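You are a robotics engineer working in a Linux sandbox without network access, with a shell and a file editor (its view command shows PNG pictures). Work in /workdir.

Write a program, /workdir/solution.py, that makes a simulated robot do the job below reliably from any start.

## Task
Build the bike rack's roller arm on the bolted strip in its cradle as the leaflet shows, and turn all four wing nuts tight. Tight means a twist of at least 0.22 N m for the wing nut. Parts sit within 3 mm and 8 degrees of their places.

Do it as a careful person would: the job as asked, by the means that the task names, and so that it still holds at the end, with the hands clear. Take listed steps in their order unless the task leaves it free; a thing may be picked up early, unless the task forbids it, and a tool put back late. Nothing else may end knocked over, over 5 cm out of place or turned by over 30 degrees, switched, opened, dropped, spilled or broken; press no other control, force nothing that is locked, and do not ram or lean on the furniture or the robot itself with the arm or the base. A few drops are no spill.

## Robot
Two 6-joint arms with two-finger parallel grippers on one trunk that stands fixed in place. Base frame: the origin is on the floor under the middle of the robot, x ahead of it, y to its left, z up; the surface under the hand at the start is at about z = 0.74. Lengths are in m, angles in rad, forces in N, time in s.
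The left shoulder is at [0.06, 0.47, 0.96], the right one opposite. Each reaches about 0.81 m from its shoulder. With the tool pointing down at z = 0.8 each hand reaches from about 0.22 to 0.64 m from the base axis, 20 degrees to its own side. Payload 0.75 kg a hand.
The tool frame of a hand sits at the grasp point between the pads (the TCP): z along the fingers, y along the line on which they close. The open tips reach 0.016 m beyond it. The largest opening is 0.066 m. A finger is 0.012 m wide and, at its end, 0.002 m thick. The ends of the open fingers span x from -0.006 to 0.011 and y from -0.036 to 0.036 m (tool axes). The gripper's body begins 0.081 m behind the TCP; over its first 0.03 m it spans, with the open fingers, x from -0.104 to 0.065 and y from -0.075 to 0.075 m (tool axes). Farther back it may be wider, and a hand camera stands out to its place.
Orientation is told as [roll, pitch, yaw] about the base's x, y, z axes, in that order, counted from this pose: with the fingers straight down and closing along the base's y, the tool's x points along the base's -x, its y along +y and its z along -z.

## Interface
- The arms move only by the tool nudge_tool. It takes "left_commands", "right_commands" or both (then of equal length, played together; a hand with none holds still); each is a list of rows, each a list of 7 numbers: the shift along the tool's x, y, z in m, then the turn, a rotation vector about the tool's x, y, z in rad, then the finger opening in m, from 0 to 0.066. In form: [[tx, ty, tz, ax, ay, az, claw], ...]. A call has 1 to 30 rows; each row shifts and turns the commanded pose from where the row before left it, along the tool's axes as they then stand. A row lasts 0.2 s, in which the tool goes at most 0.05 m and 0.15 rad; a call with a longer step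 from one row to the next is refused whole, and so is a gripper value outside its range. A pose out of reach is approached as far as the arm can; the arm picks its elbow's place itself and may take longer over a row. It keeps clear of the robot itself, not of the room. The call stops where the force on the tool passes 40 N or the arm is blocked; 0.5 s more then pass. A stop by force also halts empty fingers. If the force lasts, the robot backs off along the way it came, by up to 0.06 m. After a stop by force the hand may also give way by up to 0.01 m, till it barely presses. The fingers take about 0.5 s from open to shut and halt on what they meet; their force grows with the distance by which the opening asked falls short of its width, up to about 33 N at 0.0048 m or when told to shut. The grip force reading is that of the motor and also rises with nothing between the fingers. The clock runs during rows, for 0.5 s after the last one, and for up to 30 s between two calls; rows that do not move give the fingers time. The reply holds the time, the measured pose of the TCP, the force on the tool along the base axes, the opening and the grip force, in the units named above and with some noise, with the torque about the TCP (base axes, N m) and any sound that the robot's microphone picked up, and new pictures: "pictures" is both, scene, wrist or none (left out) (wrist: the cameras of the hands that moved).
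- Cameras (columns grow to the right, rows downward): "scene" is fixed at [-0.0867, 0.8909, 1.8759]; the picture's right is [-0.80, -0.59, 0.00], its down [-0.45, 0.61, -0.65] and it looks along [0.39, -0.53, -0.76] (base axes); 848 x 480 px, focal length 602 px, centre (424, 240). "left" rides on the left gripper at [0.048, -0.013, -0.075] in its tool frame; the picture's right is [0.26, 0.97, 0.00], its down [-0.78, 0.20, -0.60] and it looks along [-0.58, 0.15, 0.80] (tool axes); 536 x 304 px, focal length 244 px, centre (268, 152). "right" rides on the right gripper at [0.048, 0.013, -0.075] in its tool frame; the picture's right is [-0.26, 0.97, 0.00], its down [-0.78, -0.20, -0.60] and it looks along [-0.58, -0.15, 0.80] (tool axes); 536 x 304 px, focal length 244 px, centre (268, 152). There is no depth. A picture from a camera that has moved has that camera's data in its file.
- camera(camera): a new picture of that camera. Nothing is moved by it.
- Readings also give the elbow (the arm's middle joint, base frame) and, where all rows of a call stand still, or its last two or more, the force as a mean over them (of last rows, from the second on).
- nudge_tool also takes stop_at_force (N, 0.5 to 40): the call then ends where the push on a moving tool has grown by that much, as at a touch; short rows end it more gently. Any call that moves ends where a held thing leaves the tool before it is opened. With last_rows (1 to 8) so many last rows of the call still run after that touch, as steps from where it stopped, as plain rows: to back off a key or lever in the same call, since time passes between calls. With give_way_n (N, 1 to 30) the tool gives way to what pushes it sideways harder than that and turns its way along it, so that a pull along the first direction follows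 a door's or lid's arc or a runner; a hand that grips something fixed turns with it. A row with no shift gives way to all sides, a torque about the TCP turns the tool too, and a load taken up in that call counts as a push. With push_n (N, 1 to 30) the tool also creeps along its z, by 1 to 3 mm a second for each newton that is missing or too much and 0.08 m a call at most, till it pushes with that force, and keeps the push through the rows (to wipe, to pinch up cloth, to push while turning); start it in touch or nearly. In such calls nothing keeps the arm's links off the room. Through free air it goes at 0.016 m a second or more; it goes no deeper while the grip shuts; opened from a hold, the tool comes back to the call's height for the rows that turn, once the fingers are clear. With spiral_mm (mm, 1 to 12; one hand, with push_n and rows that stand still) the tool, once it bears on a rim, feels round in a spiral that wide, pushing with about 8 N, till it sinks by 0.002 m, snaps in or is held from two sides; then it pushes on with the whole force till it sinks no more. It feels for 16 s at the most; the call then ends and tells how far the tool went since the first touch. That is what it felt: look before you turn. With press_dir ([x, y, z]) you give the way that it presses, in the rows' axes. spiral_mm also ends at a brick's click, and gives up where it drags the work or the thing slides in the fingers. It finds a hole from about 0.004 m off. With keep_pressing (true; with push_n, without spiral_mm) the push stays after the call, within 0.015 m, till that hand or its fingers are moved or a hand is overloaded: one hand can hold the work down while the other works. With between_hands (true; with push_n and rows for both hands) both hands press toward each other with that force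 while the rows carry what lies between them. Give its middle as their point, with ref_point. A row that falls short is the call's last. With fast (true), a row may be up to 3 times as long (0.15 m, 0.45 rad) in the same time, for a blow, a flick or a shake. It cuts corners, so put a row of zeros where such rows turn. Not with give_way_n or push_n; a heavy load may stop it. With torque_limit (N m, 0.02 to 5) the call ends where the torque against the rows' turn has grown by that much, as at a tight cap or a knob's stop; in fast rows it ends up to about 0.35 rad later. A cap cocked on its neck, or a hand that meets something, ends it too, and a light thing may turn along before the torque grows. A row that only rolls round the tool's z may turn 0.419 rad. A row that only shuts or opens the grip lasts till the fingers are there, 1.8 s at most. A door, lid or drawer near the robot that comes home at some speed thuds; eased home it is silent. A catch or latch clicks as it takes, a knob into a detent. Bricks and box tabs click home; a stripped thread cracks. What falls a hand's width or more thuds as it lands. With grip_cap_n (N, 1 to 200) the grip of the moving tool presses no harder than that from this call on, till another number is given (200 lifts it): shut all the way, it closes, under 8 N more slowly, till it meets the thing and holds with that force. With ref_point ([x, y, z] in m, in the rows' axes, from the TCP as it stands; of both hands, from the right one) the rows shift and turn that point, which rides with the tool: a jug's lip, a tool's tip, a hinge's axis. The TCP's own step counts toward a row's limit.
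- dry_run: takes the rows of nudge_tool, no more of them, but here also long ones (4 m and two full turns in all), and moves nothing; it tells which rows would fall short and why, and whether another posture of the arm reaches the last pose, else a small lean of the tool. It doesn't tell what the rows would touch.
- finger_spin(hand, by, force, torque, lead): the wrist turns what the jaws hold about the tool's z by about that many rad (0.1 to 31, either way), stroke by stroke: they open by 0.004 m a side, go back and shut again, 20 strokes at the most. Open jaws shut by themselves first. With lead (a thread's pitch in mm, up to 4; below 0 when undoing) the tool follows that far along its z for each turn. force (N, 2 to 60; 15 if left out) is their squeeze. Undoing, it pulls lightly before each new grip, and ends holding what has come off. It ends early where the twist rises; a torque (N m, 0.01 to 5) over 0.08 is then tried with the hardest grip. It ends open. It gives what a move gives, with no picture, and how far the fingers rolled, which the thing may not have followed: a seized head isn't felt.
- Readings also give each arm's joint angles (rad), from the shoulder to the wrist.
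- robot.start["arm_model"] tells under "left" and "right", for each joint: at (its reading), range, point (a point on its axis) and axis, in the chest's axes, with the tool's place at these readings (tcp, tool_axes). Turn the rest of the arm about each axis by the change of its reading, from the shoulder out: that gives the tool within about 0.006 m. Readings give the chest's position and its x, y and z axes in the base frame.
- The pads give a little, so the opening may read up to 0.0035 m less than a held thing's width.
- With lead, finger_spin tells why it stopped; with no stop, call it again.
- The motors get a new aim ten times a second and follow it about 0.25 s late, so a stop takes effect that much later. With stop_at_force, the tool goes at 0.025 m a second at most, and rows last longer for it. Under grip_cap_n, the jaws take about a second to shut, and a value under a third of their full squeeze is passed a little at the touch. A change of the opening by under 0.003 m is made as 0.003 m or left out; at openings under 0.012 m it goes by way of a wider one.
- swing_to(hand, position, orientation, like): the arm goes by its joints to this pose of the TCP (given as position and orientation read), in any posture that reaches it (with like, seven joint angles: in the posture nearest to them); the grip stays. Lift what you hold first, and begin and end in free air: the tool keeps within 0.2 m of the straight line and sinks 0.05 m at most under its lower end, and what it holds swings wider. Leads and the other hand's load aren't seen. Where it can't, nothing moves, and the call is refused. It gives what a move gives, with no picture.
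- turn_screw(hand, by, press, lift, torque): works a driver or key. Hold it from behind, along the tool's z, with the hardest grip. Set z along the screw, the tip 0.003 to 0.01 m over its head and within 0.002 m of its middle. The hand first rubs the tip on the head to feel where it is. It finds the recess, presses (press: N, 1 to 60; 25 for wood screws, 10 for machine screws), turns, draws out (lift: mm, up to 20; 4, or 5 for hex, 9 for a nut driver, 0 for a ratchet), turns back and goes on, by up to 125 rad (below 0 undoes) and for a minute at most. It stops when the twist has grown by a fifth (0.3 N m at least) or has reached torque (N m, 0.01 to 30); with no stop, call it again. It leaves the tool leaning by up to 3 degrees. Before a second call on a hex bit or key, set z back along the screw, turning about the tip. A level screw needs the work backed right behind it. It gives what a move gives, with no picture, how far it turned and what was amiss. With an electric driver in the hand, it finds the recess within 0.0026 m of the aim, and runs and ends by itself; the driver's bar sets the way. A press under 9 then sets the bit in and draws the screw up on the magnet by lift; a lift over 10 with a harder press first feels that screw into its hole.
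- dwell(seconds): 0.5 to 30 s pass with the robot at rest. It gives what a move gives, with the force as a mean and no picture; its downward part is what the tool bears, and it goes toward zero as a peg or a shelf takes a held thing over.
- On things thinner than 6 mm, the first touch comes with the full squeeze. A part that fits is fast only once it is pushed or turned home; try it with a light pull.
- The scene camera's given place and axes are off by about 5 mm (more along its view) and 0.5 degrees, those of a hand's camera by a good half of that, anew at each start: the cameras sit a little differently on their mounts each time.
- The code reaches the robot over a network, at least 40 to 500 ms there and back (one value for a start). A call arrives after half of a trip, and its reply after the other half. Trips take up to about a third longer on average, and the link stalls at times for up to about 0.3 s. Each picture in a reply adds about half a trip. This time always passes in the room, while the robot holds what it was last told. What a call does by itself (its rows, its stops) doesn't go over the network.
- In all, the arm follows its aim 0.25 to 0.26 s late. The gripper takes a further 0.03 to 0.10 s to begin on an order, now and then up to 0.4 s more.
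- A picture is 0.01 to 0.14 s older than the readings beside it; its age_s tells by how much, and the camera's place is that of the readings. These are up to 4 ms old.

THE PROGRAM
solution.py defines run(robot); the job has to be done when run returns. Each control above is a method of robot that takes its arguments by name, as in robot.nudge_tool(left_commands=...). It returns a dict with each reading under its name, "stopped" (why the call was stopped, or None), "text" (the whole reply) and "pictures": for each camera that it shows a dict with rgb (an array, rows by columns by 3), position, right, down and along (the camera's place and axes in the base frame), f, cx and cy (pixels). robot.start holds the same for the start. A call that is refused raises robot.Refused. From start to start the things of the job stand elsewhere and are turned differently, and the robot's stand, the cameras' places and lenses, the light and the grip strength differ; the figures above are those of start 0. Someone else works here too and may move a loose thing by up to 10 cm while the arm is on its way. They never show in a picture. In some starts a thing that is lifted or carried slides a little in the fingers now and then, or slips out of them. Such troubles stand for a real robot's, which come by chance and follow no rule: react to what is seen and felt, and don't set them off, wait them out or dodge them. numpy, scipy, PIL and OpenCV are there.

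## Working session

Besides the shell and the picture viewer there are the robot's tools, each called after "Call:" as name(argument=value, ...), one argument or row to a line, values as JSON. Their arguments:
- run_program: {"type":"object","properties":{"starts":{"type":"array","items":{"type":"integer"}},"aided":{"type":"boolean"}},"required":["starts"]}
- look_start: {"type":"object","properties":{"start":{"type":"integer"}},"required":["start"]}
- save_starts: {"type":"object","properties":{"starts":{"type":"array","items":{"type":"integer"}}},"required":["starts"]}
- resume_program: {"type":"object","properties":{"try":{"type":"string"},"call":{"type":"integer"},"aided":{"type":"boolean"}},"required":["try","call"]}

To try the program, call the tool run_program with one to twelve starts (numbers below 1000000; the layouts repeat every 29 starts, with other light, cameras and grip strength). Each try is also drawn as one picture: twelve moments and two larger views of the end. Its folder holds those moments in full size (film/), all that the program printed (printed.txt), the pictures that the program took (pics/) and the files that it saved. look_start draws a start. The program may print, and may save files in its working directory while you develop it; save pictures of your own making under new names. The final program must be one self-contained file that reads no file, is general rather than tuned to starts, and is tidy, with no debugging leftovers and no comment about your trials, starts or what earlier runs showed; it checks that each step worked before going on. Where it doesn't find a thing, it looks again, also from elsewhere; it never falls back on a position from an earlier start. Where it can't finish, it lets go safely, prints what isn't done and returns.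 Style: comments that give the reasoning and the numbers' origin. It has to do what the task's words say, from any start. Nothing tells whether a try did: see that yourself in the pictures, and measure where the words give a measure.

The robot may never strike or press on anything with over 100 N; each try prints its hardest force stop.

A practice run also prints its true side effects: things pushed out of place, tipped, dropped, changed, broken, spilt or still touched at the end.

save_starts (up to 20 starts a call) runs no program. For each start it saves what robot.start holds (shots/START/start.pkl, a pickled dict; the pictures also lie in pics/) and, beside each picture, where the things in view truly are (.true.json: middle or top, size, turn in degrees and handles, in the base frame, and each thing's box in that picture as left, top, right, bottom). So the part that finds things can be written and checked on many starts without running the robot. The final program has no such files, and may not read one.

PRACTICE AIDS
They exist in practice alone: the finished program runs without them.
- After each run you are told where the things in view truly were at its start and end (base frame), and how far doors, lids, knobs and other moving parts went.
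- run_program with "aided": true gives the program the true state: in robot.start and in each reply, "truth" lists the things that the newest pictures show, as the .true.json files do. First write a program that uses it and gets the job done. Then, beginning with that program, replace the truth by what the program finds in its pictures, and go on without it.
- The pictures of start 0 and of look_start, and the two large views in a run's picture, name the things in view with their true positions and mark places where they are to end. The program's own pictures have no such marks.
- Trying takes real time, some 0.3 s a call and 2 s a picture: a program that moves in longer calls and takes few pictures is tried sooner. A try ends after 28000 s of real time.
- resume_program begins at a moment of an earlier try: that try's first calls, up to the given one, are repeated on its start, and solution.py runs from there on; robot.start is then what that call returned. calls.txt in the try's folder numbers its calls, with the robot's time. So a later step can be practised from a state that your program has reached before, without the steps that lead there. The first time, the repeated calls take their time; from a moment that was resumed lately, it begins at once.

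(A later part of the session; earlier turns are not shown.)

```bash
cd /workdir; cat src/01_base.py src/02_solid.py src/03_arm.py
```

```text
"""Builds the bike rack's roller arm on the bolted strip and tightens its four wing nuts."""
import functools

import cv2
import numpy as np
from scipy.optimize import least_squares, minimize
from scipy.spatial import ConvexHull
from scipy.spatial.transform import Rotation

UP = np.array([0.0, 0.0, 1.0])
TOOL_DOWN = np.diag([-1.0, 1.0, -1.0])      # the tool's axes at zero roll, pitch and yaw
OPEN = 0.066


class Trouble(Exception):
    """A step did not work; the text says what was seen or felt."""


# ---------------------------------------------------------------- geometry

def norm(v):
    return np.linalg.norm(v, axis=-1)


def unit(v):
    v = np.asarray(v, float)
    return v / (norm(v)[..., None] + 1e-12)


def dot(a, b):
    return (np.asarray(a) * b).sum(-1)


def angle_between(a, b):
    return np.arccos(np.clip(dot(unit(a), unit(b)), -1, 1))


def wrap(angle, period=2 * np.pi):
    return (angle + period / 2) % period - period / 2


def heading(angle):
    """The level unit vector(s) at this angle from the base's x."""
    angle = np.asarray(angle, float)
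    return np.stack([np.cos(angle), np.sin(angle), 0 * angle], -1)


def turn(vector):
    """Rotation matrices from rotation vectors."""
    vector = np.array(vector, float)
    return Rotation.from_rotvec(vector.reshape(-1, 3)).as_matrix().reshape(vector.shape + (3,))


def turn_vector(matrix):
    return Rotation.from_matrix(matrix.reshape(-1, 3, 3)).as_rotvec().reshape(matrix.shape[:-1])


def about(axis, angle):
    """Rotation matrices about the x (0), y (1) or z (2) axis."""
    angle = np.asarray(angle, float)
    i, j = (axis + 1) % 3, (axis + 2) % 3
    m = np.zeros(angle.shape + (3, 3))
    m[..., axis, axis] = 1
    m[..., i, i] = m[..., j, j] = np.cos(angle)
    m[..., j, i] = np.sin(angle)
    m[..., i, j] = -np.sin(angle)
    return m


def axes(z, y):
    """Right-handed axes with this z, and y as near to the given one as can be."""
    z = unit(z)
    x = unit(np.cross(y, z))
    return np.stack(np.broadcast_arrays(x, np.cross(z, x), z), -1)


def apply(matrix, vector):
    return (matrix @ np.asarray(vector, float)[..., None])[..., 0]


class Pose:
    """A place p and axes R (columns); both may carry leading array dimensions."""

    def __init__(self, p=(0.0, 0.0, 0.0), R=np.eye(3)):
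        self.p, self.R = np.array(p, float), np.array(R, float)

    def __matmul__(self, other):
        return Pose(self.p + apply(self.R, other.p), self.R @ other.R)

    def __getitem__(self, index):
        shape = np.broadcast_shapes(self.p.shape[:-1], self.R.shape[:-2])
        return Pose(np.broadcast_to(self.p, shape + (3,))[index], np.broadcast_to(self.R, shape + (3, 3))[index])

    def inv(self):
        back = np.swapaxes(self.R, -1, -2)
        return Pose(-apply(back, self.p), back)

    def out(self, points):
        """Points given in this pose's axes, told in the parent's."""
        points = np.asarray(points, float)
        return points @ np.swapaxes(self.R, -1, -2) + (self.p[..., None, :] if self.p.ndim > 1 else self.p)

    def into(self, points):
        return (np.asarray(points, float) - self.p) @ self.R

    def shifted(self, shift):
        return Pose(self.p + shift, self.R)

    def turned(self, vector, pivot=None):
        """Turned by a rotation vector of the parent's axes about a point (its own place if none)."""
        pivot = self.p if pivot is None else np.asarray(pivot, float)
        matrix = turn(vector)
        return Pose(pivot + apply(matrix, self.p - pivot), matrix @ self.R)

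    def toward(self, other, share):
        share = np.asarray(share, float)[..., None]
        return Pose(self.p + share * (other.p - self.p), turn(share * turn_vector(other.R @ self.R.T)) @ self.R)

    @property
    def z(self):
        return self.R[..., 2]


# ---------------------------------------------------------------- shapes

class Solid:
    """A convex body: its faces' planes (outward normal and offset) and its edges."""

    def __init__(self, corners):
        self.corners = np.array(corners, float)
        hull = ConvexHull(self.corners)
        self.planes, face = np.unique(np.round(hull.equations, 6) + 0.0, axis=0, return_inverse=True)
        face = face.ravel()
        own, skipped = np.nonzero(face[:, None] < face[hull.neighbors])
        self.edges = self.corners[np.c_[hull.simplices[own, (skipped + 1) % 3], hull.simplices[own, (skipped + 2) % 3]]]
        self.edge_normals = self.planes[np.c_[face[own], face[hull.neighbors[own, skipped]]], :3]

    def gap(self, points):
        """The distance of points from the body (a little too small off its edges; below 0 inside)."""
        return (points @ self.planes[:, :3].T + self.planes[:, 3]).max(-1)

    def hides(self, eye, points):
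        """Whether the body lies between the eye and each point."""
        start = self.planes[:, :3] @ eye + self.planes[:, 3]
        closing = (eye - points) @ self.planes[:, :3].T
        share = start / np.where(closing == 0, 1e-12, closing)
        return np.where(closing >= 0, share, 0).max(1) < np.where(closing < 0, share, 1).min(1).clip(None, 1)

    def along_edges(self, spacing):
        """Points along all edges, with each one's edge."""
        counts = np.maximum(np.round(norm(self.edges[:, 1] - self.edges[:, 0]) / spacing), 1).astype(int)
        edge = np.repeat(np.arange(len(counts)), counts)
        share = np.concatenate([(np.arange(n) + 0.5) / n for n in counts])[:, None]
        return self.edges[edge, 0] * (1 - share) + self.edges[edge, 1] * share, edge

    def skin(self, spacing):
        """Points all over the surface."""
        low, high = self.corners.min(0), self.corners.max(0)
        grid = np.stack(np.meshgrid(*[np.linspace(a, b, int((b - a) / spacing) + 2) for a, b in zip(low, high)]), -1).reshape(-1, 3)
        depth = grid @ self.planes[:, :3].T + self.planes[:, 3]
        on_faces = grid - depth.max(1, keepdims=True) * self.planes[depth.argmax(1), :3]
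        on_faces = on_faces[(np.abs(depth.max(1)) < spacing / 2) & (self.gap(on_faces) < 1e-5)]
        points = np.vstack([self.corners, self.along_edges(spacing)[0], on_faces])
        return points[np.unique(np.round(points / (0.7 * spacing)), axis=0, return_index=True)[1]]




def box(x, y, z):
    """A box from its three ranges."""
    return Solid([[a, b, c] for a in x for b in y for c in z])


def prism(radius, foot, top, sides=24, at=(0.0, 0.0)):
    """An upright prism. With many sides it stands for a cylinder; otherwise `radius` is that of its flats."""
    ring = heading((np.arange(sides) + 0.5) * 2 * np.pi / sides) * radius / np.cos(np.pi / sides) ** (1 if sides < 12 else 0.5)
    return Solid(np.vstack([ring + [*at, foot], ring + [*at, top]]))


class Shape:
    """Convex solids, and the mouths of holes (middle, radius, +1 facing up or -1 down), with points on all their edges."""

    def __init__(self, solids, holes=(), spacing=0.002, within=np.inf):
        self.solids, rows = list(solids), []
        for solid, step in zip(solids, np.broadcast_to(spacing, len(solids))):
            points, edge = solid.along_edges(step)
            rows.append(np.dstack([points, unit(solid.edges[edge, 1] - solid.edges[edge, 0]),
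                                   solid.edge_normals[edge, 0], solid.edge_normals[edge, 1]]))
        ring = heading(np.arange(16) * np.pi / 8)
        for middle, radius, facing in holes:
            rows.append(np.dstack([middle + radius * ring, np.cross(UP, ring)] + 2 * [0 * ring + facing * UP]))
        rows = np.vstack(rows)
        self.points, self.along, self.normal_a, self.normal_b = np.moveaxis(rows[norm(rows[..., 0]) < within], -1, 0)
        cosine = dot(self.normal_a, self.normal_b)
        self.hole = cosine > 0.9999
        self.sharp = self.hole | (cosine < 0.5)
        self.corners = np.vstack([solid.corners for solid in self.solids])
        self.radius = norm(self.corners).max()

    def contour(self, eye):
        """The edge points that show from an eye: outlines, and sharp edges between two faces in view."""
        sight = unit(eye - self.points)
        a, b = dot(sight, self.normal_a), dot(sight, self.normal_b)
        shown = np.flatnonzero(((a > 0) != (b > 0)) | (self.sharp & (np.minimum(a, b) > 0.15)))
        if len(self.solids) > 1:
            lifted = self.points[shown] + 0.0002 * (self.normal_a + self.normal_b)[shown]
            shown = shown[~np.any([solid.hides(eye, lifted) for solid in self.solids], 0)]
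        return shown


class Body:
    """A shape at a pose."""

    def __init__(self, shape, pose):
        self.shape, self.pose = shape, pose

    def hides(self, eye, points):
        eye, points = self.pose.into(eye), self.pose.into(points)
        ray = unit(points - eye)
        if len(points) == 0 or norm(np.cross(ray, eye)).min() > self.shape.radius:
            return np.zeros(len(points), bool)
        return np.any([solid.hides(eye, points) for solid in self.shape.solids], 0)

    def gap(self, points, cap):
        """Distances of points from the body, up to a cap."""
        gap = np.full(len(points), float(cap))
        corners = self.pose.out(self.shape.corners)
        near = np.flatnonzero(points[:, 2] < corners[:, 2].max() + cap)
        near = near[((points[near] > corners.min(0) - cap) & (points[near] < corners.max(0) + cap)).all(1)]
        local = self.pose.into(points[near])
        for solid in self.shape.solids if len(near) else ():
            gap[near] = np.minimum(gap[near], solid.gap(local))
        return gap


# ---------------------------------------------------------------- the arms

LINK_TO_TOOL = np.array([[0.0, 0, 1], [0, 1, 0], [-1, 0, 0]])
# Joints: azimuth, shoulder, elbow, forearm roll, wrist pitch, spin. Plans keep inside these limits:
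# the arm model's ranges less a margin, the elbow short of straight, the wrist off its singular pose.
JOINT_LOW = np.array([-2.0, -1.1, 0.52, -2.2, 0.25, -2.85])
JOINT_HIGH = np.array([2.0, 1.17, 2.85, 2.2, 2.1, 2.85])
# A joint stands still until its motor's torque passes its friction. FRICTION (N m) is a little less
# than that torque as the readings show it; the shoulder's grows with the wrist's reach (N m per m,
# sinking and rising). GIVE (rad per N m) is the lag of a joint behind its aim.
FRICTION = np.array([0.2, 0.0, 0.7, 0.06, 0.15, 0.025])
SHOULDER_FRICTION = (2.0, 4.3)
GIVE = np.array([0.004, 0.007, 0.004, 0.02, 0.012, 0.035])
# What the motors' readings don't show, with its expected size: joint offsets (6), sag of shoulder,
# elbow, forearm roll and wrist per metre of lever (4), the shoulder's place (3), and the camera's
# turn (3) and shift (3) on its mount.
ERROR_SIZE = np.array([0.03, 0.03, 0.03, 0.07, 0.07, 0.08, 0.02, 0.02, 0.08, 0.08,
                       0.002, 0.001, 0.005, 0.005, 0.005, 0.005, 0.0022, 0.0018, 0.003])


def joint_room(q):
    return np.minimum(q - JOINT_LOW, JOINT_HIGH - q).min(-1)


class Arm:
    """One arm: its kinematics, its latest readings, and moves to true (calibrated) tool poses."""

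    def __init__(self, robot, side):
        self.robot, self.side = robot, side
        self.sign = 1 if side == "left" else -1
        model = robot.start["arm_model"][side]
        point = np.array(model["point"])
        self.shoulder = point[1] + robot.start["chest position"]
        upper = point[3] - point[1]
        self.upper, self.fore = norm(upper), norm(point[5] - point[3])
        self.hand = norm(model["tcp"] - point[5])
        self.bend = np.arctan2(np.copysign(norm(upper[:2]), upper[0]), upper[2]) - model["at"][1]
        self.error = np.zeros(len(ERROR_SIZE))
        self.opening = OPEN
        self.held = None                # the part in the fingers, with its pose in the tool's axes
        self.read(robot.start)
        self.mount = self.reading.inv() @ camera_pose(robot.start["pictures"][side])

    def chain(self, q):
        """The tool's pose, and each joint's axis and a point on it."""
        azimuth, lift, elbow, roll, pitch, spin = np.moveaxis(q, -1, 0)
        base = about(2, azimuth)
        fore = base @ about(1, lift + elbow - np.pi / 2)
        rolled = fore @ about(0, roll)
        hand = rolled @ about(1, pitch)
        mid = self.shoulder + self.upper * (base @ about(1, lift + self.bend))[..., 2]
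        wrist = mid + self.fore * fore[..., 0]
        tool = Pose(wrist + self.hand * hand[..., 0], hand @ about(0, spin) @ LINK_TO_TOOL)
        top = 0 * mid + self.shoulder
        return (tool, np.stack([base[..., 2], base[..., 1], base[..., 1], fore[..., 0], rolled[..., 1], hand[..., 0]], -2),
                np.stack([top, top, mid, wrist, wrist, wrist], -2))

    def forward(self, q):
        return self.chain(q)[0]

    def inverse(self, pose):
        """Joint angles with the elbow up; a pose out of reach gives a straight elbow."""
        w = pose.p - self.hand * pose.z - self.shoulder
        far, azimuth = norm(w), np.arctan2(w[..., 1], w[..., 0])
        fold = np.arccos(np.clip((far ** 2 - self.upper ** 2 - self.fore ** 2) / (2 * self.upper * self.fore), -1, 1))
        lift = (np.arctan2(norm(w[..., :2]), w[..., 2]) - self.bend
                - np.arctan2(self.fore * np.sin(fold), self.upper + self.fore * np.cos(fold)))
        elbow = fold + self.bend
        fore = about(2, azimuth) @ about(1, lift + elbow - np.pi / 2)
        m = np.swapaxes(fore, -1, -2) @ pose.R @ LINK_TO_TOOL.T
        return np.stack([azimuth, lift, elbow, np.arctan2(m[..., 1, 0], -m[..., 2, 0]),
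                         np.arccos(np.clip(m[..., 0, 0], -1, 1)), np.arctan2(m[..., 0, 1], m[..., 0, 2])], -1)

    def joint_error(self, q, error):
        tool, axis, point = self.chain(q)
        # The weight of the hand acts about 0.12 m behind the TCP.
        lever = dot(np.cross((tool.p - 0.12 * tool.z)[..., None, :] - point, -UP), axis)
        sag = lever[..., 1:5] * error[..., 6:10]
        return error[..., :6] + np.pad(sag, [(0, 0)] * (sag.ndim - 1) + [(1, 1)])

    def true_pose(self, q, error=None):
        """Where the tool really is when the motors read q."""
        error = self.error if error is None else error
        return self.forward(q + self.joint_error(q, error)).shifted(error[..., 10:13])

    def true_mount(self, error=None):
        error = self.error if error is None else error
        return Pose(self.mount.p + error[..., 16:19], self.mount.R @ turn(error[..., 13:16]))

    def motors_for(self, pose):
        q = self.inverse(pose.shifted(-self.error[10:13]))
        return q - self.joint_error(q, self.error)

    def room(self, pose):
        """How far (rad) the nearest joint is inside its limits at this pose; below 0: out of reach."""
        return joint_room(self.inverse(pose) - self.error[:6])

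    def read(self, reply):
        get = lambda name: np.array(reply[f"{self.side}_{name}"], float)
        self.reply = reply
        self.reading = Pose(get("position"), Rotation.from_euler("xyz", get("orientation")).as_matrix() @ TOOL_DOWN)
        self.q = self.inverse(self.reading)
        self.force, self.torque = get("force"), get("wrist_torque")
        self.width, self.squeeze = float(get("width")), float(get("grasp_force"))
        return reply

    @property
    def pose(self):
        return self.true_pose(self.q)

    def motor_torques(self):
        """The torque left in each motor beyond the weight: the force reading belongs to the three
        joints that carry the wrist, the torque reading to the wrist's own."""
        _, axis, point = self.chain(self.q)
        return np.r_[np.cross(axis[:3], point[3] - point[:3]) @ self.force, axis[3:] @ self.torque]

    def aims(self, path):
        """Aims for a path of motor angles: each joint is led by what its friction takes up."""
        held, lead, last, out = self.motor_torques(), np.zeros(6), self.q, []
        for q in path:
            way, friction = np.sign(q - last), FRICTION.copy()
            reach = norm(self.chain(q)[2][3, :2] - self.shoulder[:2])
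            friction[1] = reach * SHOULDER_FRICTION[int(way[1] < 0)]
            moves = np.abs(q - last) > 0.001
            lead = np.where(moves, way * GIVE * np.maximum(friction + way * held, 0), lead)
            last = np.where(moves, q, last)
            out.append(q + lead)
        return self.forward(np.array(out))

    def rows_to(self, aims):
        rows, last = [], self.reading
        for k in range(len(aims.p)):
            step = last.inv() @ aims[k]
            count = int(max(norm(step.p) / 0.048, norm(turn_vector(step.R)) / 0.145)) + 1
            for i in range(count):
                small = Pose().toward(step, i / count).inv() @ Pose().toward(step, (i + 1) / count)
                rows.append([*small.p, *turn_vector(small.R), self.opening])
            last = aims[k]
        return rows

    def still(self, count):
        return [[0.0] * 6 + [self.opening]] * count

    def send(self, rows, **options):
        return play({self: rows}, **options)

    def joint_path(self, start, end):
        dense = self.forward(start + np.linspace(0, 1, 11)[:, None] * (end - start))
        span = max(norm(np.diff(dense.p, axis=0)).max() / 0.04,
                   norm(turn_vector(dense.R[1:] @ np.swapaxes(dense.R[:-1], 1, 2))).max() / 0.13)
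        count = int(10 * span) + 1
        return start + np.arange(1, count + 1)[:, None] / count * (end - start)

    def follow(self, path):
        self.send(self.rows_to(self.aims(path)))

    def swing(self, goal):
        """A move straight in the joints, which never runs into a joint's limit on the way."""
        self.follow(self.joint_path(self.q, self.motors_for(goal)))


def play(rows, may_stop=False, **options):
    """Plays each arm's rows, 30 to a call. A stop is trouble unless it is expected; then it is told."""
    count = max(map(len, rows.values()))
    for k in range(0, count, 30):
        commands = {arm.side + "_commands": np.array(own + arm.still(count - len(own)))[k:k + 30].tolist() for arm, own in rows.items()}
        reply = next(iter(rows)).robot.nudge_tool(**commands, **options)
        for arm in rows:
            arm.read(reply)
        if reply["stopped"] and not may_stop:
            raise Trouble(f"a move was stopped: {reply['stopped']}")
        if reply["stopped"]:
            break
    return reply["stopped"]


class Hands:
    """Fine moves of one hand, or of both with one thing between them. Goals are lists of poses, one for each hand."""

    def __init__(self, *arms):
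        self.arms = arms

    @property
    def poses(self):
        return [arm.pose for arm in self.arms]

    def grip(self, opening):
        for arm in self.arms:
            arm.opening = float(opening)
        play({arm: arm.still(1) for arm in self.arms})

    def tied(self, goals, turn_too=False):
        """Two hands on one thing can't change their distance or turn on their own, and must not keep trying to."""
        if len(self.arms) == 1 or self.arms[0].held is None:
            return goals
        (a, b), apart = self.poses, goals[0].p - goals[1].p
        stretch = (norm(apart) - norm(a.p - b.p)) * unit(apart) / 2
        return [Pose(goal.p + way * stretch, goal.R if turn_too else pose.R) for goal, pose, way in zip(goals, (a, b), (-1, 1))]

    def follow(self, paths):
        play({arm: arm.rows_to(arm.aims(arm.motors_for(path))) for arm, path in zip(self.arms, paths)})

    def line(self, goals, step=0.025):
        """A straight move, `step` metres to a row."""
        pairs = list(zip(self.poses, self.tied(goals, turn_too=True)))
        count = 1 + int(max(max(norm(goal.p - here.p) / step, norm(turn_vector(goal.R @ here.R.T)) / 0.11) for here, goal in pairs))
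        self.follow([here.toward(goal, np.arange(1, count + 1) / count) for here, goal in pairs])

    def shift(self, shift, step=0.025):
        self.line([pose.shifted(shift) for pose in self.poses], step)

    def creep(self, goals, ways):
        """Comes up to the goals along `ways` in ever shorter steps, each of which also corrects the error across. It never
        goes back: joints that keep their direction follow within 0.6 mm, whereas one that reverses lags by millimetres."""
        ways = np.broadcast_to(ways, (len(goals), 3))
        for _ in range(5):
            aims = self.tied(goals)
            ahead = dot([aim.p - pose.p for aim, pose in zip(aims, self.poses)], ways).max()
            if ahead < 0.0015:
                break
            self.line([aim.shifted(-way * (0.4 * ahead if ahead > 0.005 else 0)) for aim, way in zip(aims, ways)], 0.008)

    def press(self, distance, starts=None, step=0.002):
        """Sinks in one slow stroke, from the start poses if they are given, and tells how far each hand fell short.
        The soft arm presses with about 0.6 N for each millimetre of that."""
        starts = self.tied(starts or self.poses)
        drops = np.linspace(0, distance, int(distance / step) + 2)[1:, None] * UP
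        self.follow([start.shifted(-drops) for start in starts])
        return np.array([pose.p[2] - start.p[2] + distance for pose, start in zip(self.poses, starts)])

    def lower(self, distance):
        """Sinks in several strokes, until it is there or held up."""
        starts, count = self.poses, int(distance / 0.016) + 1
        for k in range(count):
            short = self.press(distance / count, [start.shifted(-k * distance / count * UP) for start in starts], 0.006)
            if short.max() > 0.005:
                break
        return short + (count - 1 - k) * distance / count


def camera_pose(picture):
    return Pose(picture["position"], axes(picture["along"], picture["down"]))
```

```bash
cd /workdir; cat src/04_view.py src/06_fit.py src/07_parts.py
```

```text
# ---------------------------------------------------------------- pictures

def finger_hulls(width):
    """Two convex bodies for each finger (blade and knuckle) in the tool's axes, as the hand camera shows them."""
    blade = [[0.008, 0.0, 0.016], [-0.0016, 0.0, 0.016], [0.008, 0.0028, 0.016], [-0.0016, 0.0028, 0.016],
             [0.019, 0.006, -0.04], [0.019, 0.028, -0.04], [0.019, 0.009, -0.07], [0.019, 0.028, -0.07],
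             [-0.033, 0.009, -0.07], [-0.033, 0.03, -0.07]]
    ring = np.arange(12) * np.pi / 6
    knuckle = [[0.0145 + 0.0122 * np.cos(a), y, -0.05 + 0.0122 * np.sin(a)] for a in ring for y in (0.007, 0.033)]
    knuckle += [[0.018, 0.007, -0.08], [0.018, 0.033, -0.08]]
    return [(np.array(body) + [0, width / 2, 0]) * [1, side, 1] for side in (1, -1) for body in (blade, knuckle)]


def fingertip_lines(width):
    """Points on the three straight edges that outline each fingertip in the hand camera (tool axes, measured
    in pictures), with the outward normals and the edges' directions."""
    near, far = np.array([0.008, width / 2, 0.0157]), np.array([-0.0016, width / 2, 0.0157])
    lines = [(near, far - near, (0.2, 0.8), [0, -0.5, 1]),
             (far, [-0.36, 0.1, -1], (0.002, 0.02), [-1, -1, 0]),
             (near + [0, 0.0028, 0], [0.2, 0.446, -1], (0.002, 0.015), [1, 1, 0])]
    rows = np.array([[start + share * np.array(way), normal, unit(way)]
                     for start, way, span, normal in lines for share in np.linspace(*span, 8)])
    return np.moveaxis(np.vstack([rows, rows * [1, -1, 1]]), 1, 0)


def sample(image, uv, outside=0.0):
    """An image's values between its pixels."""
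    uv = np.asarray(uv, np.float32)
    flat = uv.reshape(-1, 2)
    rows = -(-len(flat) // 1024)
    grid = np.full((max(rows, 1) * 1024, 2), -9, np.float32)
    grid[:len(flat)] = np.clip(flat, -9, 9999)
    got = cv2.remap(image, grid.reshape(-1, 1024, 2), None, cv2.INTER_LINEAR,
                    borderMode=cv2.BORDER_CONSTANT, borderValue=(outside,) * 4)
    return got.reshape((-1,) + image.shape[2:])[:len(flat)].reshape(uv.shape[:-1] + image.shape[2:])


def blur(image, sigma):
    return cv2.GaussianBlur(image.astype(np.float32), (0, 0), sigma)


def ramp(x, low, high):
    return np.clip((x - low) / (high - low), 0, 1)


def grown(mask, pixels):
    size = 2 * pixels + 1
    return cv2.dilate(mask.astype(np.uint8), cv2.getStructuringElement(cv2.MORPH_ELLIPSE, (size, size))) > 0


class View:
    """A hand camera's picture with the arm's readings beside it."""

    def __init__(self, arm, picture):
        self.arm, self.width = arm, arm.width
        self.q = arm.inverse(camera_pose(picture) @ arm.mount.inv())
        self.rgb = np.asarray(picture["rgb"])[..., :3]
        self.f = picture["f"]
        self.centre = np.array([picture["cx"], picture["cy"]]) - 0.5
        self.play = np.zeros(6)         # this picture's own small turn and shift of the tool (joint play)
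        self.update()
        self.free = self.fingerless()
        self.smooth = blur(self.rgb, 0.7)
        self.blue, self.green, self.light = self.tints()

    def update(self):
        self.tool = self.arm.true_pose(self.q).turned(self.play[:3]).shifted(self.play[3:])
        self.camera = self.tool @ self.arm.true_mount()

    def project(self, points, camera=None):
        local = (camera or self.camera).into(points)
        return self.centre + self.f * local[..., :2] / np.maximum(local[..., 2:], 1e-4)

    def rays(self, uv):
        uv = np.asarray(uv, float)
        return np.concatenate([(uv - self.centre) / self.f, np.ones(uv.shape[:-1] + (1,))], -1) @ self.camera.R.T

    def at_height(self, uv, z):
        ray = self.rays(uv)
        return self.camera.p + ray * (z - self.camera.p[2]) / np.minimum(ray[..., 2:], -1e-3)

    def outline(self, points):
        """The mask of a convex body."""
        mask = np.zeros(self.rgb.shape[:2], np.uint8)
        points = np.asarray(points)
        points = points[self.camera.into(points)[:, 2] > 0.004]
        if len(points) > 2:
            hull = cv2.convexHull(np.round(np.clip(self.project(points), -9e3, 9e3) * 8).astype(np.int32))
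            cv2.fillConvexPoly(mask, hull, 1, cv2.LINE_8, 3)
        return mask > 0

    def covers(self, body):
        return np.any([self.outline(body.pose.out(solid.corners)) for solid in body.shape.solids], 0)

    def fingerless(self):
        """1 where no finger can be in the way; the margin covers the camera's play on its mount."""
        fingers = np.any([self.outline(self.tool.out(hull)) for hull in finger_hulls(self.width)], 0)
        dark = blur(self.rgb[..., 1], 1.0) < 0.45 * np.median(self.rgb[..., 1][~fingers])
        return (~grown(grown(fingers, 2) | (grown(fingers, 12) & dark), 2)).astype(np.float32)

    def tints(self):
        """Log colour ratios against the table's wood, which takes out exposure and colour cast."""
        log = np.log(blur(self.rgb, 0.8) + 3)
        blue, green, light = log[..., 2] - log[..., 0], log[..., 1] - log[..., 0], log[..., 1]
        wood = (self.free > 0) & (blue > -1.3) & (blue < -0.45) & (green > -0.5) & (light > 3.5)
        if wood.sum() < 200:
            wood = self.free > 0
        wood &= blue < np.percentile(blue[wood], 25) + 0.15
        blue, green, light = (x - np.median(x[wood]) for x in (blue, green, light))
        # Along the table's own grain and shading, green rises by 0.42 of blue.
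        return blue, green - 0.42 * blue, light

    def slate(self):
        return ramp(self.blue, 0.45, 0.75) * ramp(-self.light, -0.35, -0.15)

    def pale(self):
        return ramp(self.light, 0.22, 0.4) * ramp(self.blue, 0.14, 0.27) * ramp(-self.blue, -0.72, -0.6)


def look(arm):
    """A picture with the arm at rest."""
    arm.send(arm.still(1), pictures="wrist")
    return View(arm, arm.reply["pictures"][arm.side])


# ---------------------------------------------------------------- fitting a shape to edges in pictures

def slide(size, ways=np.eye(3)[:2]):
    """Ways in which a pose is unsure: each row a turn vector and a shift of one standard deviation."""
    return np.c_[np.zeros((len(ways), 3)), size * np.array(ways)]


def twist(size, ways=(UP,)):
    return np.c_[size * np.array(ways), np.zeros((len(ways), 3))]


def moved(pose, change):
    return pose.turned(change[:3]).shifted(change[3:])


class Trace:
    """The edges that some pictures show across a body's contour, up to `reach` pixels to either side."""

    STEP = 0.5

    def __init__(self, body, views, reach, others=(), most=160):
        shape, pose = body.shape, body.pose
        self.offsets = np.arange(-reach, reach + 0.01, self.STEP)
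        slopes, profiles, holes = [np.zeros((0, 6))], [np.zeros((0, len(self.offsets), 2))], [np.zeros(0, bool)]
        for view in views:
            eye = view.camera.p
            shown = shape.contour(pose.into(eye))
            points = pose.out(shape.points[shown])
            keep = sample(view.free, view.project(points)) > 0.99
            for other in others:
                keep[keep] = ~other.hides(eye, points[keep] + 0.002 * unit(eye - points[keep]))
            shown = shown[keep]
            shown = shown[np.linspace(0, len(shown) - 1, min(most, len(shown))).astype(int)]
            points = pose.out(shape.points[shown])
            uv, local = view.project(points), view.camera.into(points)
            tangent = unit(view.project(points + 1e-4 * shape.along[shown] @ pose.R.T) - uv)
            across = tangent[:, ::-1] * [1, -1]
            line = uv[:, None] + across[:, None] * np.arange(-reach - 1, reach + 1.01, self.STEP)[:, None]
            colour = sum(sample(view.smooth, line + k * tangent[:, None]) for k in (-1.2, 0, 1.2)) / 3
            change, mean = colour[:, 4:] - colour[:, :-4], (colour[:, 4:] + colour[:, :-4]) / 2 + 10
            # Shading changes only the brightness, so a change of hue counts for more.
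            hue = change - dot(change, unit(mean))[..., None] * unit(mean)
            size = np.sqrt(dot(change, change) + 8 * dot(hue, hue)) * (sample(view.free, line)[:, 2:-2] > 0.5)
            profiles.append(np.dstack([size, size / norm(mean)]))
            slope = (np.c_[across, -dot(across, local[:, :2]) / local[:, 2]] * view.f / local[:, 2:]) @ view.camera.R.T
            slopes.append(np.c_[np.cross(points - pose.p, slope), slope])
            holes.append(shape.hole[shown])
        self.slope, self.hole, g = np.vstack(slopes), np.concatenate(holes), np.vstack(profiles)
        a, b, c, contrast = g[:, :-2, 0], g[:, 1:-1, 0], g[:, 2:, 0], g[:, 1:-1, 1]
        strength = np.where((b > a) & (b >= c), ramp(contrast, 0.025, 0.1) * (0.6 + 0.4 * ramp(contrast, 0.1, 0.5)), 0)
        place = self.offsets[1:-1] + self.STEP / 2 * np.clip((a - c) / (a - 2 * b + c - 1e-9), -1, 1)
        best = np.argsort(-strength, 1)[:, :2 + int(reach / 2)]
        self.place, self.strength = np.take_along_axis(place, best, 1), np.take_along_axis(strength, best, 1)

    def match(self, offsets, sigma):
        return self.strength * np.exp(-0.5 * ((self.place - offsets[..., None]) / sigma) ** 2)

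    def scores(self, changes, sigma):
        """For many changes of pose: by how much the contour meets edges more than it would by chance."""
        table = self.match(self.offsets[:, None], sigma).max(-1).T
        table = np.pad(table - table.mean(1, keepdims=True), ((0, 0), (1, 1)))
        cell = np.clip(np.round((changes @ self.slope.T - self.offsets[0]) / self.STEP) + 1, 0, table.shape[1] - 1)
        return table[np.arange(len(table)), cell.astype(int)].sum(-1)


class Fit:
    """A body's pose fitted to pictures. `unsure` holds the ways in which the first guess may be off
    (see slide and twist); `share` tells how much of the contour in view lies on edges."""

    def __init__(self, body, views, unsure, others=(), tries=1500, stages=3):
        unsure = np.vstack(unsure)
        self.shape, amounts = body.shape, np.zeros(len(unsure))
        self.pose, self.share, self.count, self.doubt = body.pose, 0.0, 0, unsure.T @ unsure
        distance = min(norm(view.camera.p - body.pose.p) for view in views)
        size = norm(unsure[:, 3:]).max() + min(body.shape.radius, 0.04) * norm(unsure[:, :3]).max()
        reach = int(np.clip(2.2 * size * views[0].f / distance, 4, 22))
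        for stage in range(stages):
            trace = Trace(Body(self.shape, self.pose), views, reach, others)
            self.count = len(trace.slope)
            if self.count < 8:
                return
            slope, step, sigma = trace.slope @ unsure.T, np.zeros(len(unsure)), max(1.0, reach / 8)
            if stage == 0:
                guesses = np.random.default_rng(0).normal(size=(tries, len(unsure))) * 1.2
                guesses[0] = 0
                score = trace.scores(guesses @ unsure, 1.3 * sigma) - 0.005 * self.count * dot(guesses, guesses)
                steps = guesses[np.argsort(-score)[:4]]
            else:
                steps = step[None]
            # Mean shift: each point is drawn to the edges near it. Neighbouring points err alike,
            # so against the first guess each counts as good to 1.5 pixels only.
            for width in (1.3 * sigma, sigma, sigma, 0.8 * sigma, 0.8 * sigma):
                match = trace.match(steps @ slope.T, width)
                weight = match.max(-1) / 1.5 ** 2
                target = (match ** 2 * trace.place).sum(-1) / ((match ** 2).sum(-1) + 1e-30)
                matrix = np.einsum("hn,ni,nj->hij", weight, slope, slope) + np.eye(len(unsure))
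                steps = np.linalg.solve(matrix, ((weight * target) @ slope - amounts)[..., None])[..., 0]
            met = trace.match(steps @ slope.T, max(0.9, 0.6 * sigma)).max(-1)
            best = (met.mean(-1) - 0.005 * dot(steps + amounts, steps + amounts)).argmax()
            amounts += steps[best]
            self.pose, self.share = moved(self.pose, steps[best] @ unsure), met[best].mean()
            self.doubt = unsure.T @ np.linalg.inv(matrix[best]) @ unsure
            reach = max(4, reach // 2)
        self.off = norm(amounts)


# ---------------------------------------------------------------- the parts

class Kind:
    """A kind of part, with its hole along z and its origin in the middle. `width` is what the fingers span.
    The sizes are those measured in close pictures; `bevel` is what its rounded edges take off the visible length."""

    def __init__(self, name, width, length, sides=24, bevel=0.0006, shape=None):
        self.name, self.width, self.length, self.sides = name, width, length, sides
        end = length / 2 - bevel
        self.shape = shape or Shape([prism(width / 2, -end, end, sides)],
                                    [((0, 0, way * length / 2), 0.0043, way) for way in (1, -1)], 0.003)
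        self.skin = np.vstack([solid.skin(0.008) for solid in self.shape.solids])


WING = np.array([(7.0, -8.8), (10.7, -8.7), (19.5, 1.7), (19.0, 8.2), (15.7, 10.2), (11.3, 8.0), (6.7, -1.0)]) / 1000
NUT = Kind("wing nut", 0.039, 0.022, sides=2, shape=Shape(
    [prism(0.0078, -0.011, -0.0016)] + [Solid([[x, way * y, z] for y, z in WING for x in (-0.0015, 0.0015)]) for way in (1, -1)],
    [((0, 0, -0.011), 0.0042, -1), ((0, 0, -0.0016), 0.0042, 1)], 0.0015))
WASHER = Kind("washer", 0.024, 0.005)
ROLLER = Kind("roller", 0.035, 0.06)
PULLEY = Kind("pulley", 0.05, 0.014)
SHORT = Kind("short spacer", 0.0353, 0.028, sides=8, bevel=0.0003)
LONG = Kind("long spacer", 0.0353, 0.071, sides=8, bevel=0.0003)

BOLT_TIP = BOLT_TOP + 0.003             # a part first touches the bolt's rounded end here
STRIP_SEEN = np.outer(STRIP / 2 + [0.0004, 0.0004, 0], (-1, 1))      # the bright wood seems a little larger than it is


def strip_shape(origin, within=np.inf):
    """The top strip, with its origin this far along it."""
    return Shape([box(STRIP_SEEN[0], STRIP_SEEN[1] - origin, STRIP_SEEN[2])],
                 [((0, y - origin, way * STRIP[2] / 2), 0.0043, way) for y in BOLT_Y for way in (1, -1)], 0.004, within)


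STRIP_SHAPE = strip_shape(0)
# Each hand deals with its own end of the top strip, as a part whose origin is in the end hole.
STRIP_ENDS = {index: Kind("top strip", STRIP[0], STRIP[2], shape=strip_shape(BOLT_Y[index], 0.16)) for index in (0, 3)}


def bolt_site(index, strip_top):
    """One bolt with the strip that it stands out of; the origin is the bolt's top."""
    foot = strip_top - BOLT_TOP
    strip = box(STRIP_SEEN[0], STRIP_SEEN[1] - BOLT_Y[index], (foot - STRIP[2], foot))
    bolts = [prism(0.00385, foot, 0, at=(0, y - BOLT_Y[index])) for y in BOLT_Y]
    return Shape([strip] + bolts, [((0, y - BOLT_Y[index], foot), 0.0048, 1) for y in BOLT_Y],
                 [0.005] + [0.002 if k == index else 0.005 for k in range(4)], within=0.19)


BUILT_TOP = STRIP_TOP + LONG.length + STRIP[2]          # the top strip's upper face, once it is on
BOLT_SITES = [[bolt_site(index, top) for index in range(4)] for top in (STRIP_TOP, BUILT_TOP)]


def fixture_shape(fixture, kinds):
    return [box(*np.c_[centre - half, centre + half]) for owner, kind, centre, half in BLOCKS if owner == fixture and kind in kinds]


BOLTED_SHAPE = Shape(fixture_shape(CRADLE, ["strip"]) + [prism(0.004, STRIP_TOP, BOLT_TIP, 12, (0, y)) for y in BOLT_Y], spacing=0.006)
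CRADLE_SHAPE = Shape(fixture_shape(CRADLE, ["plate", "stop"]), spacing=0.006)
REST_SHAPE = Shape(fixture_shape(SPARE, ["stop"]), spacing=0.006)
BOARD_SHAPE = Shape(fixture_shape(LEFT_BOARD, ["plate"]) + [prism(0.003, BOARD_TOP, z, 12, (x, y)) for x, y, z in PEGS],
                    spacing=[0.006] + [0.002] * len(PEGS))
# The leaflet is an A3 sheet on a tent-shaped stand; its origin is under the middle of its lower edge.
LEAFLET_SHAPE = Shape([Solid([[x, y, z] for x, z in ((0, TABLE), (0.135, 1.0), (0.2, TABLE)) for y in (-0.21, 0.21)])], spacing=0.008)
# The plate that carries the arms, and the arms' turrets.
STAND_SHAPE = Shape([box((-0.3, 0.195), (-0.62, 0.62), (0.7, 0.84))] + [prism(0.09, 0.84, 1.0, 12, (0.06, y)) for y in (-0.47, 0.47)], spacing=1)
HAND_BULK = Shape([box((-0.11, 0.07), (-0.08, 0.08), (-0.24, 0.02))], spacing=1)

# What goes on which bolt, step by step as the leaflet shows.
STACKING = [[(WASHER, 0), (WASHER, 3), (SHORT, 2)],
            [(ROLLER, 0), (ROLLER, 3), (PULLEY, 2)],
            [(WASHER, 0), (WASHER, 3), (SHORT, 2)],
            [(LONG, 1)]]


class Part(Body):
    def __init__(self, kind, pose):
        super().__init__(kind.shape, pose)
        self.kind = kind
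        self.score, self.views = 1.0, []        # how well it was recognised, and in which views
        self.failures = 0
```

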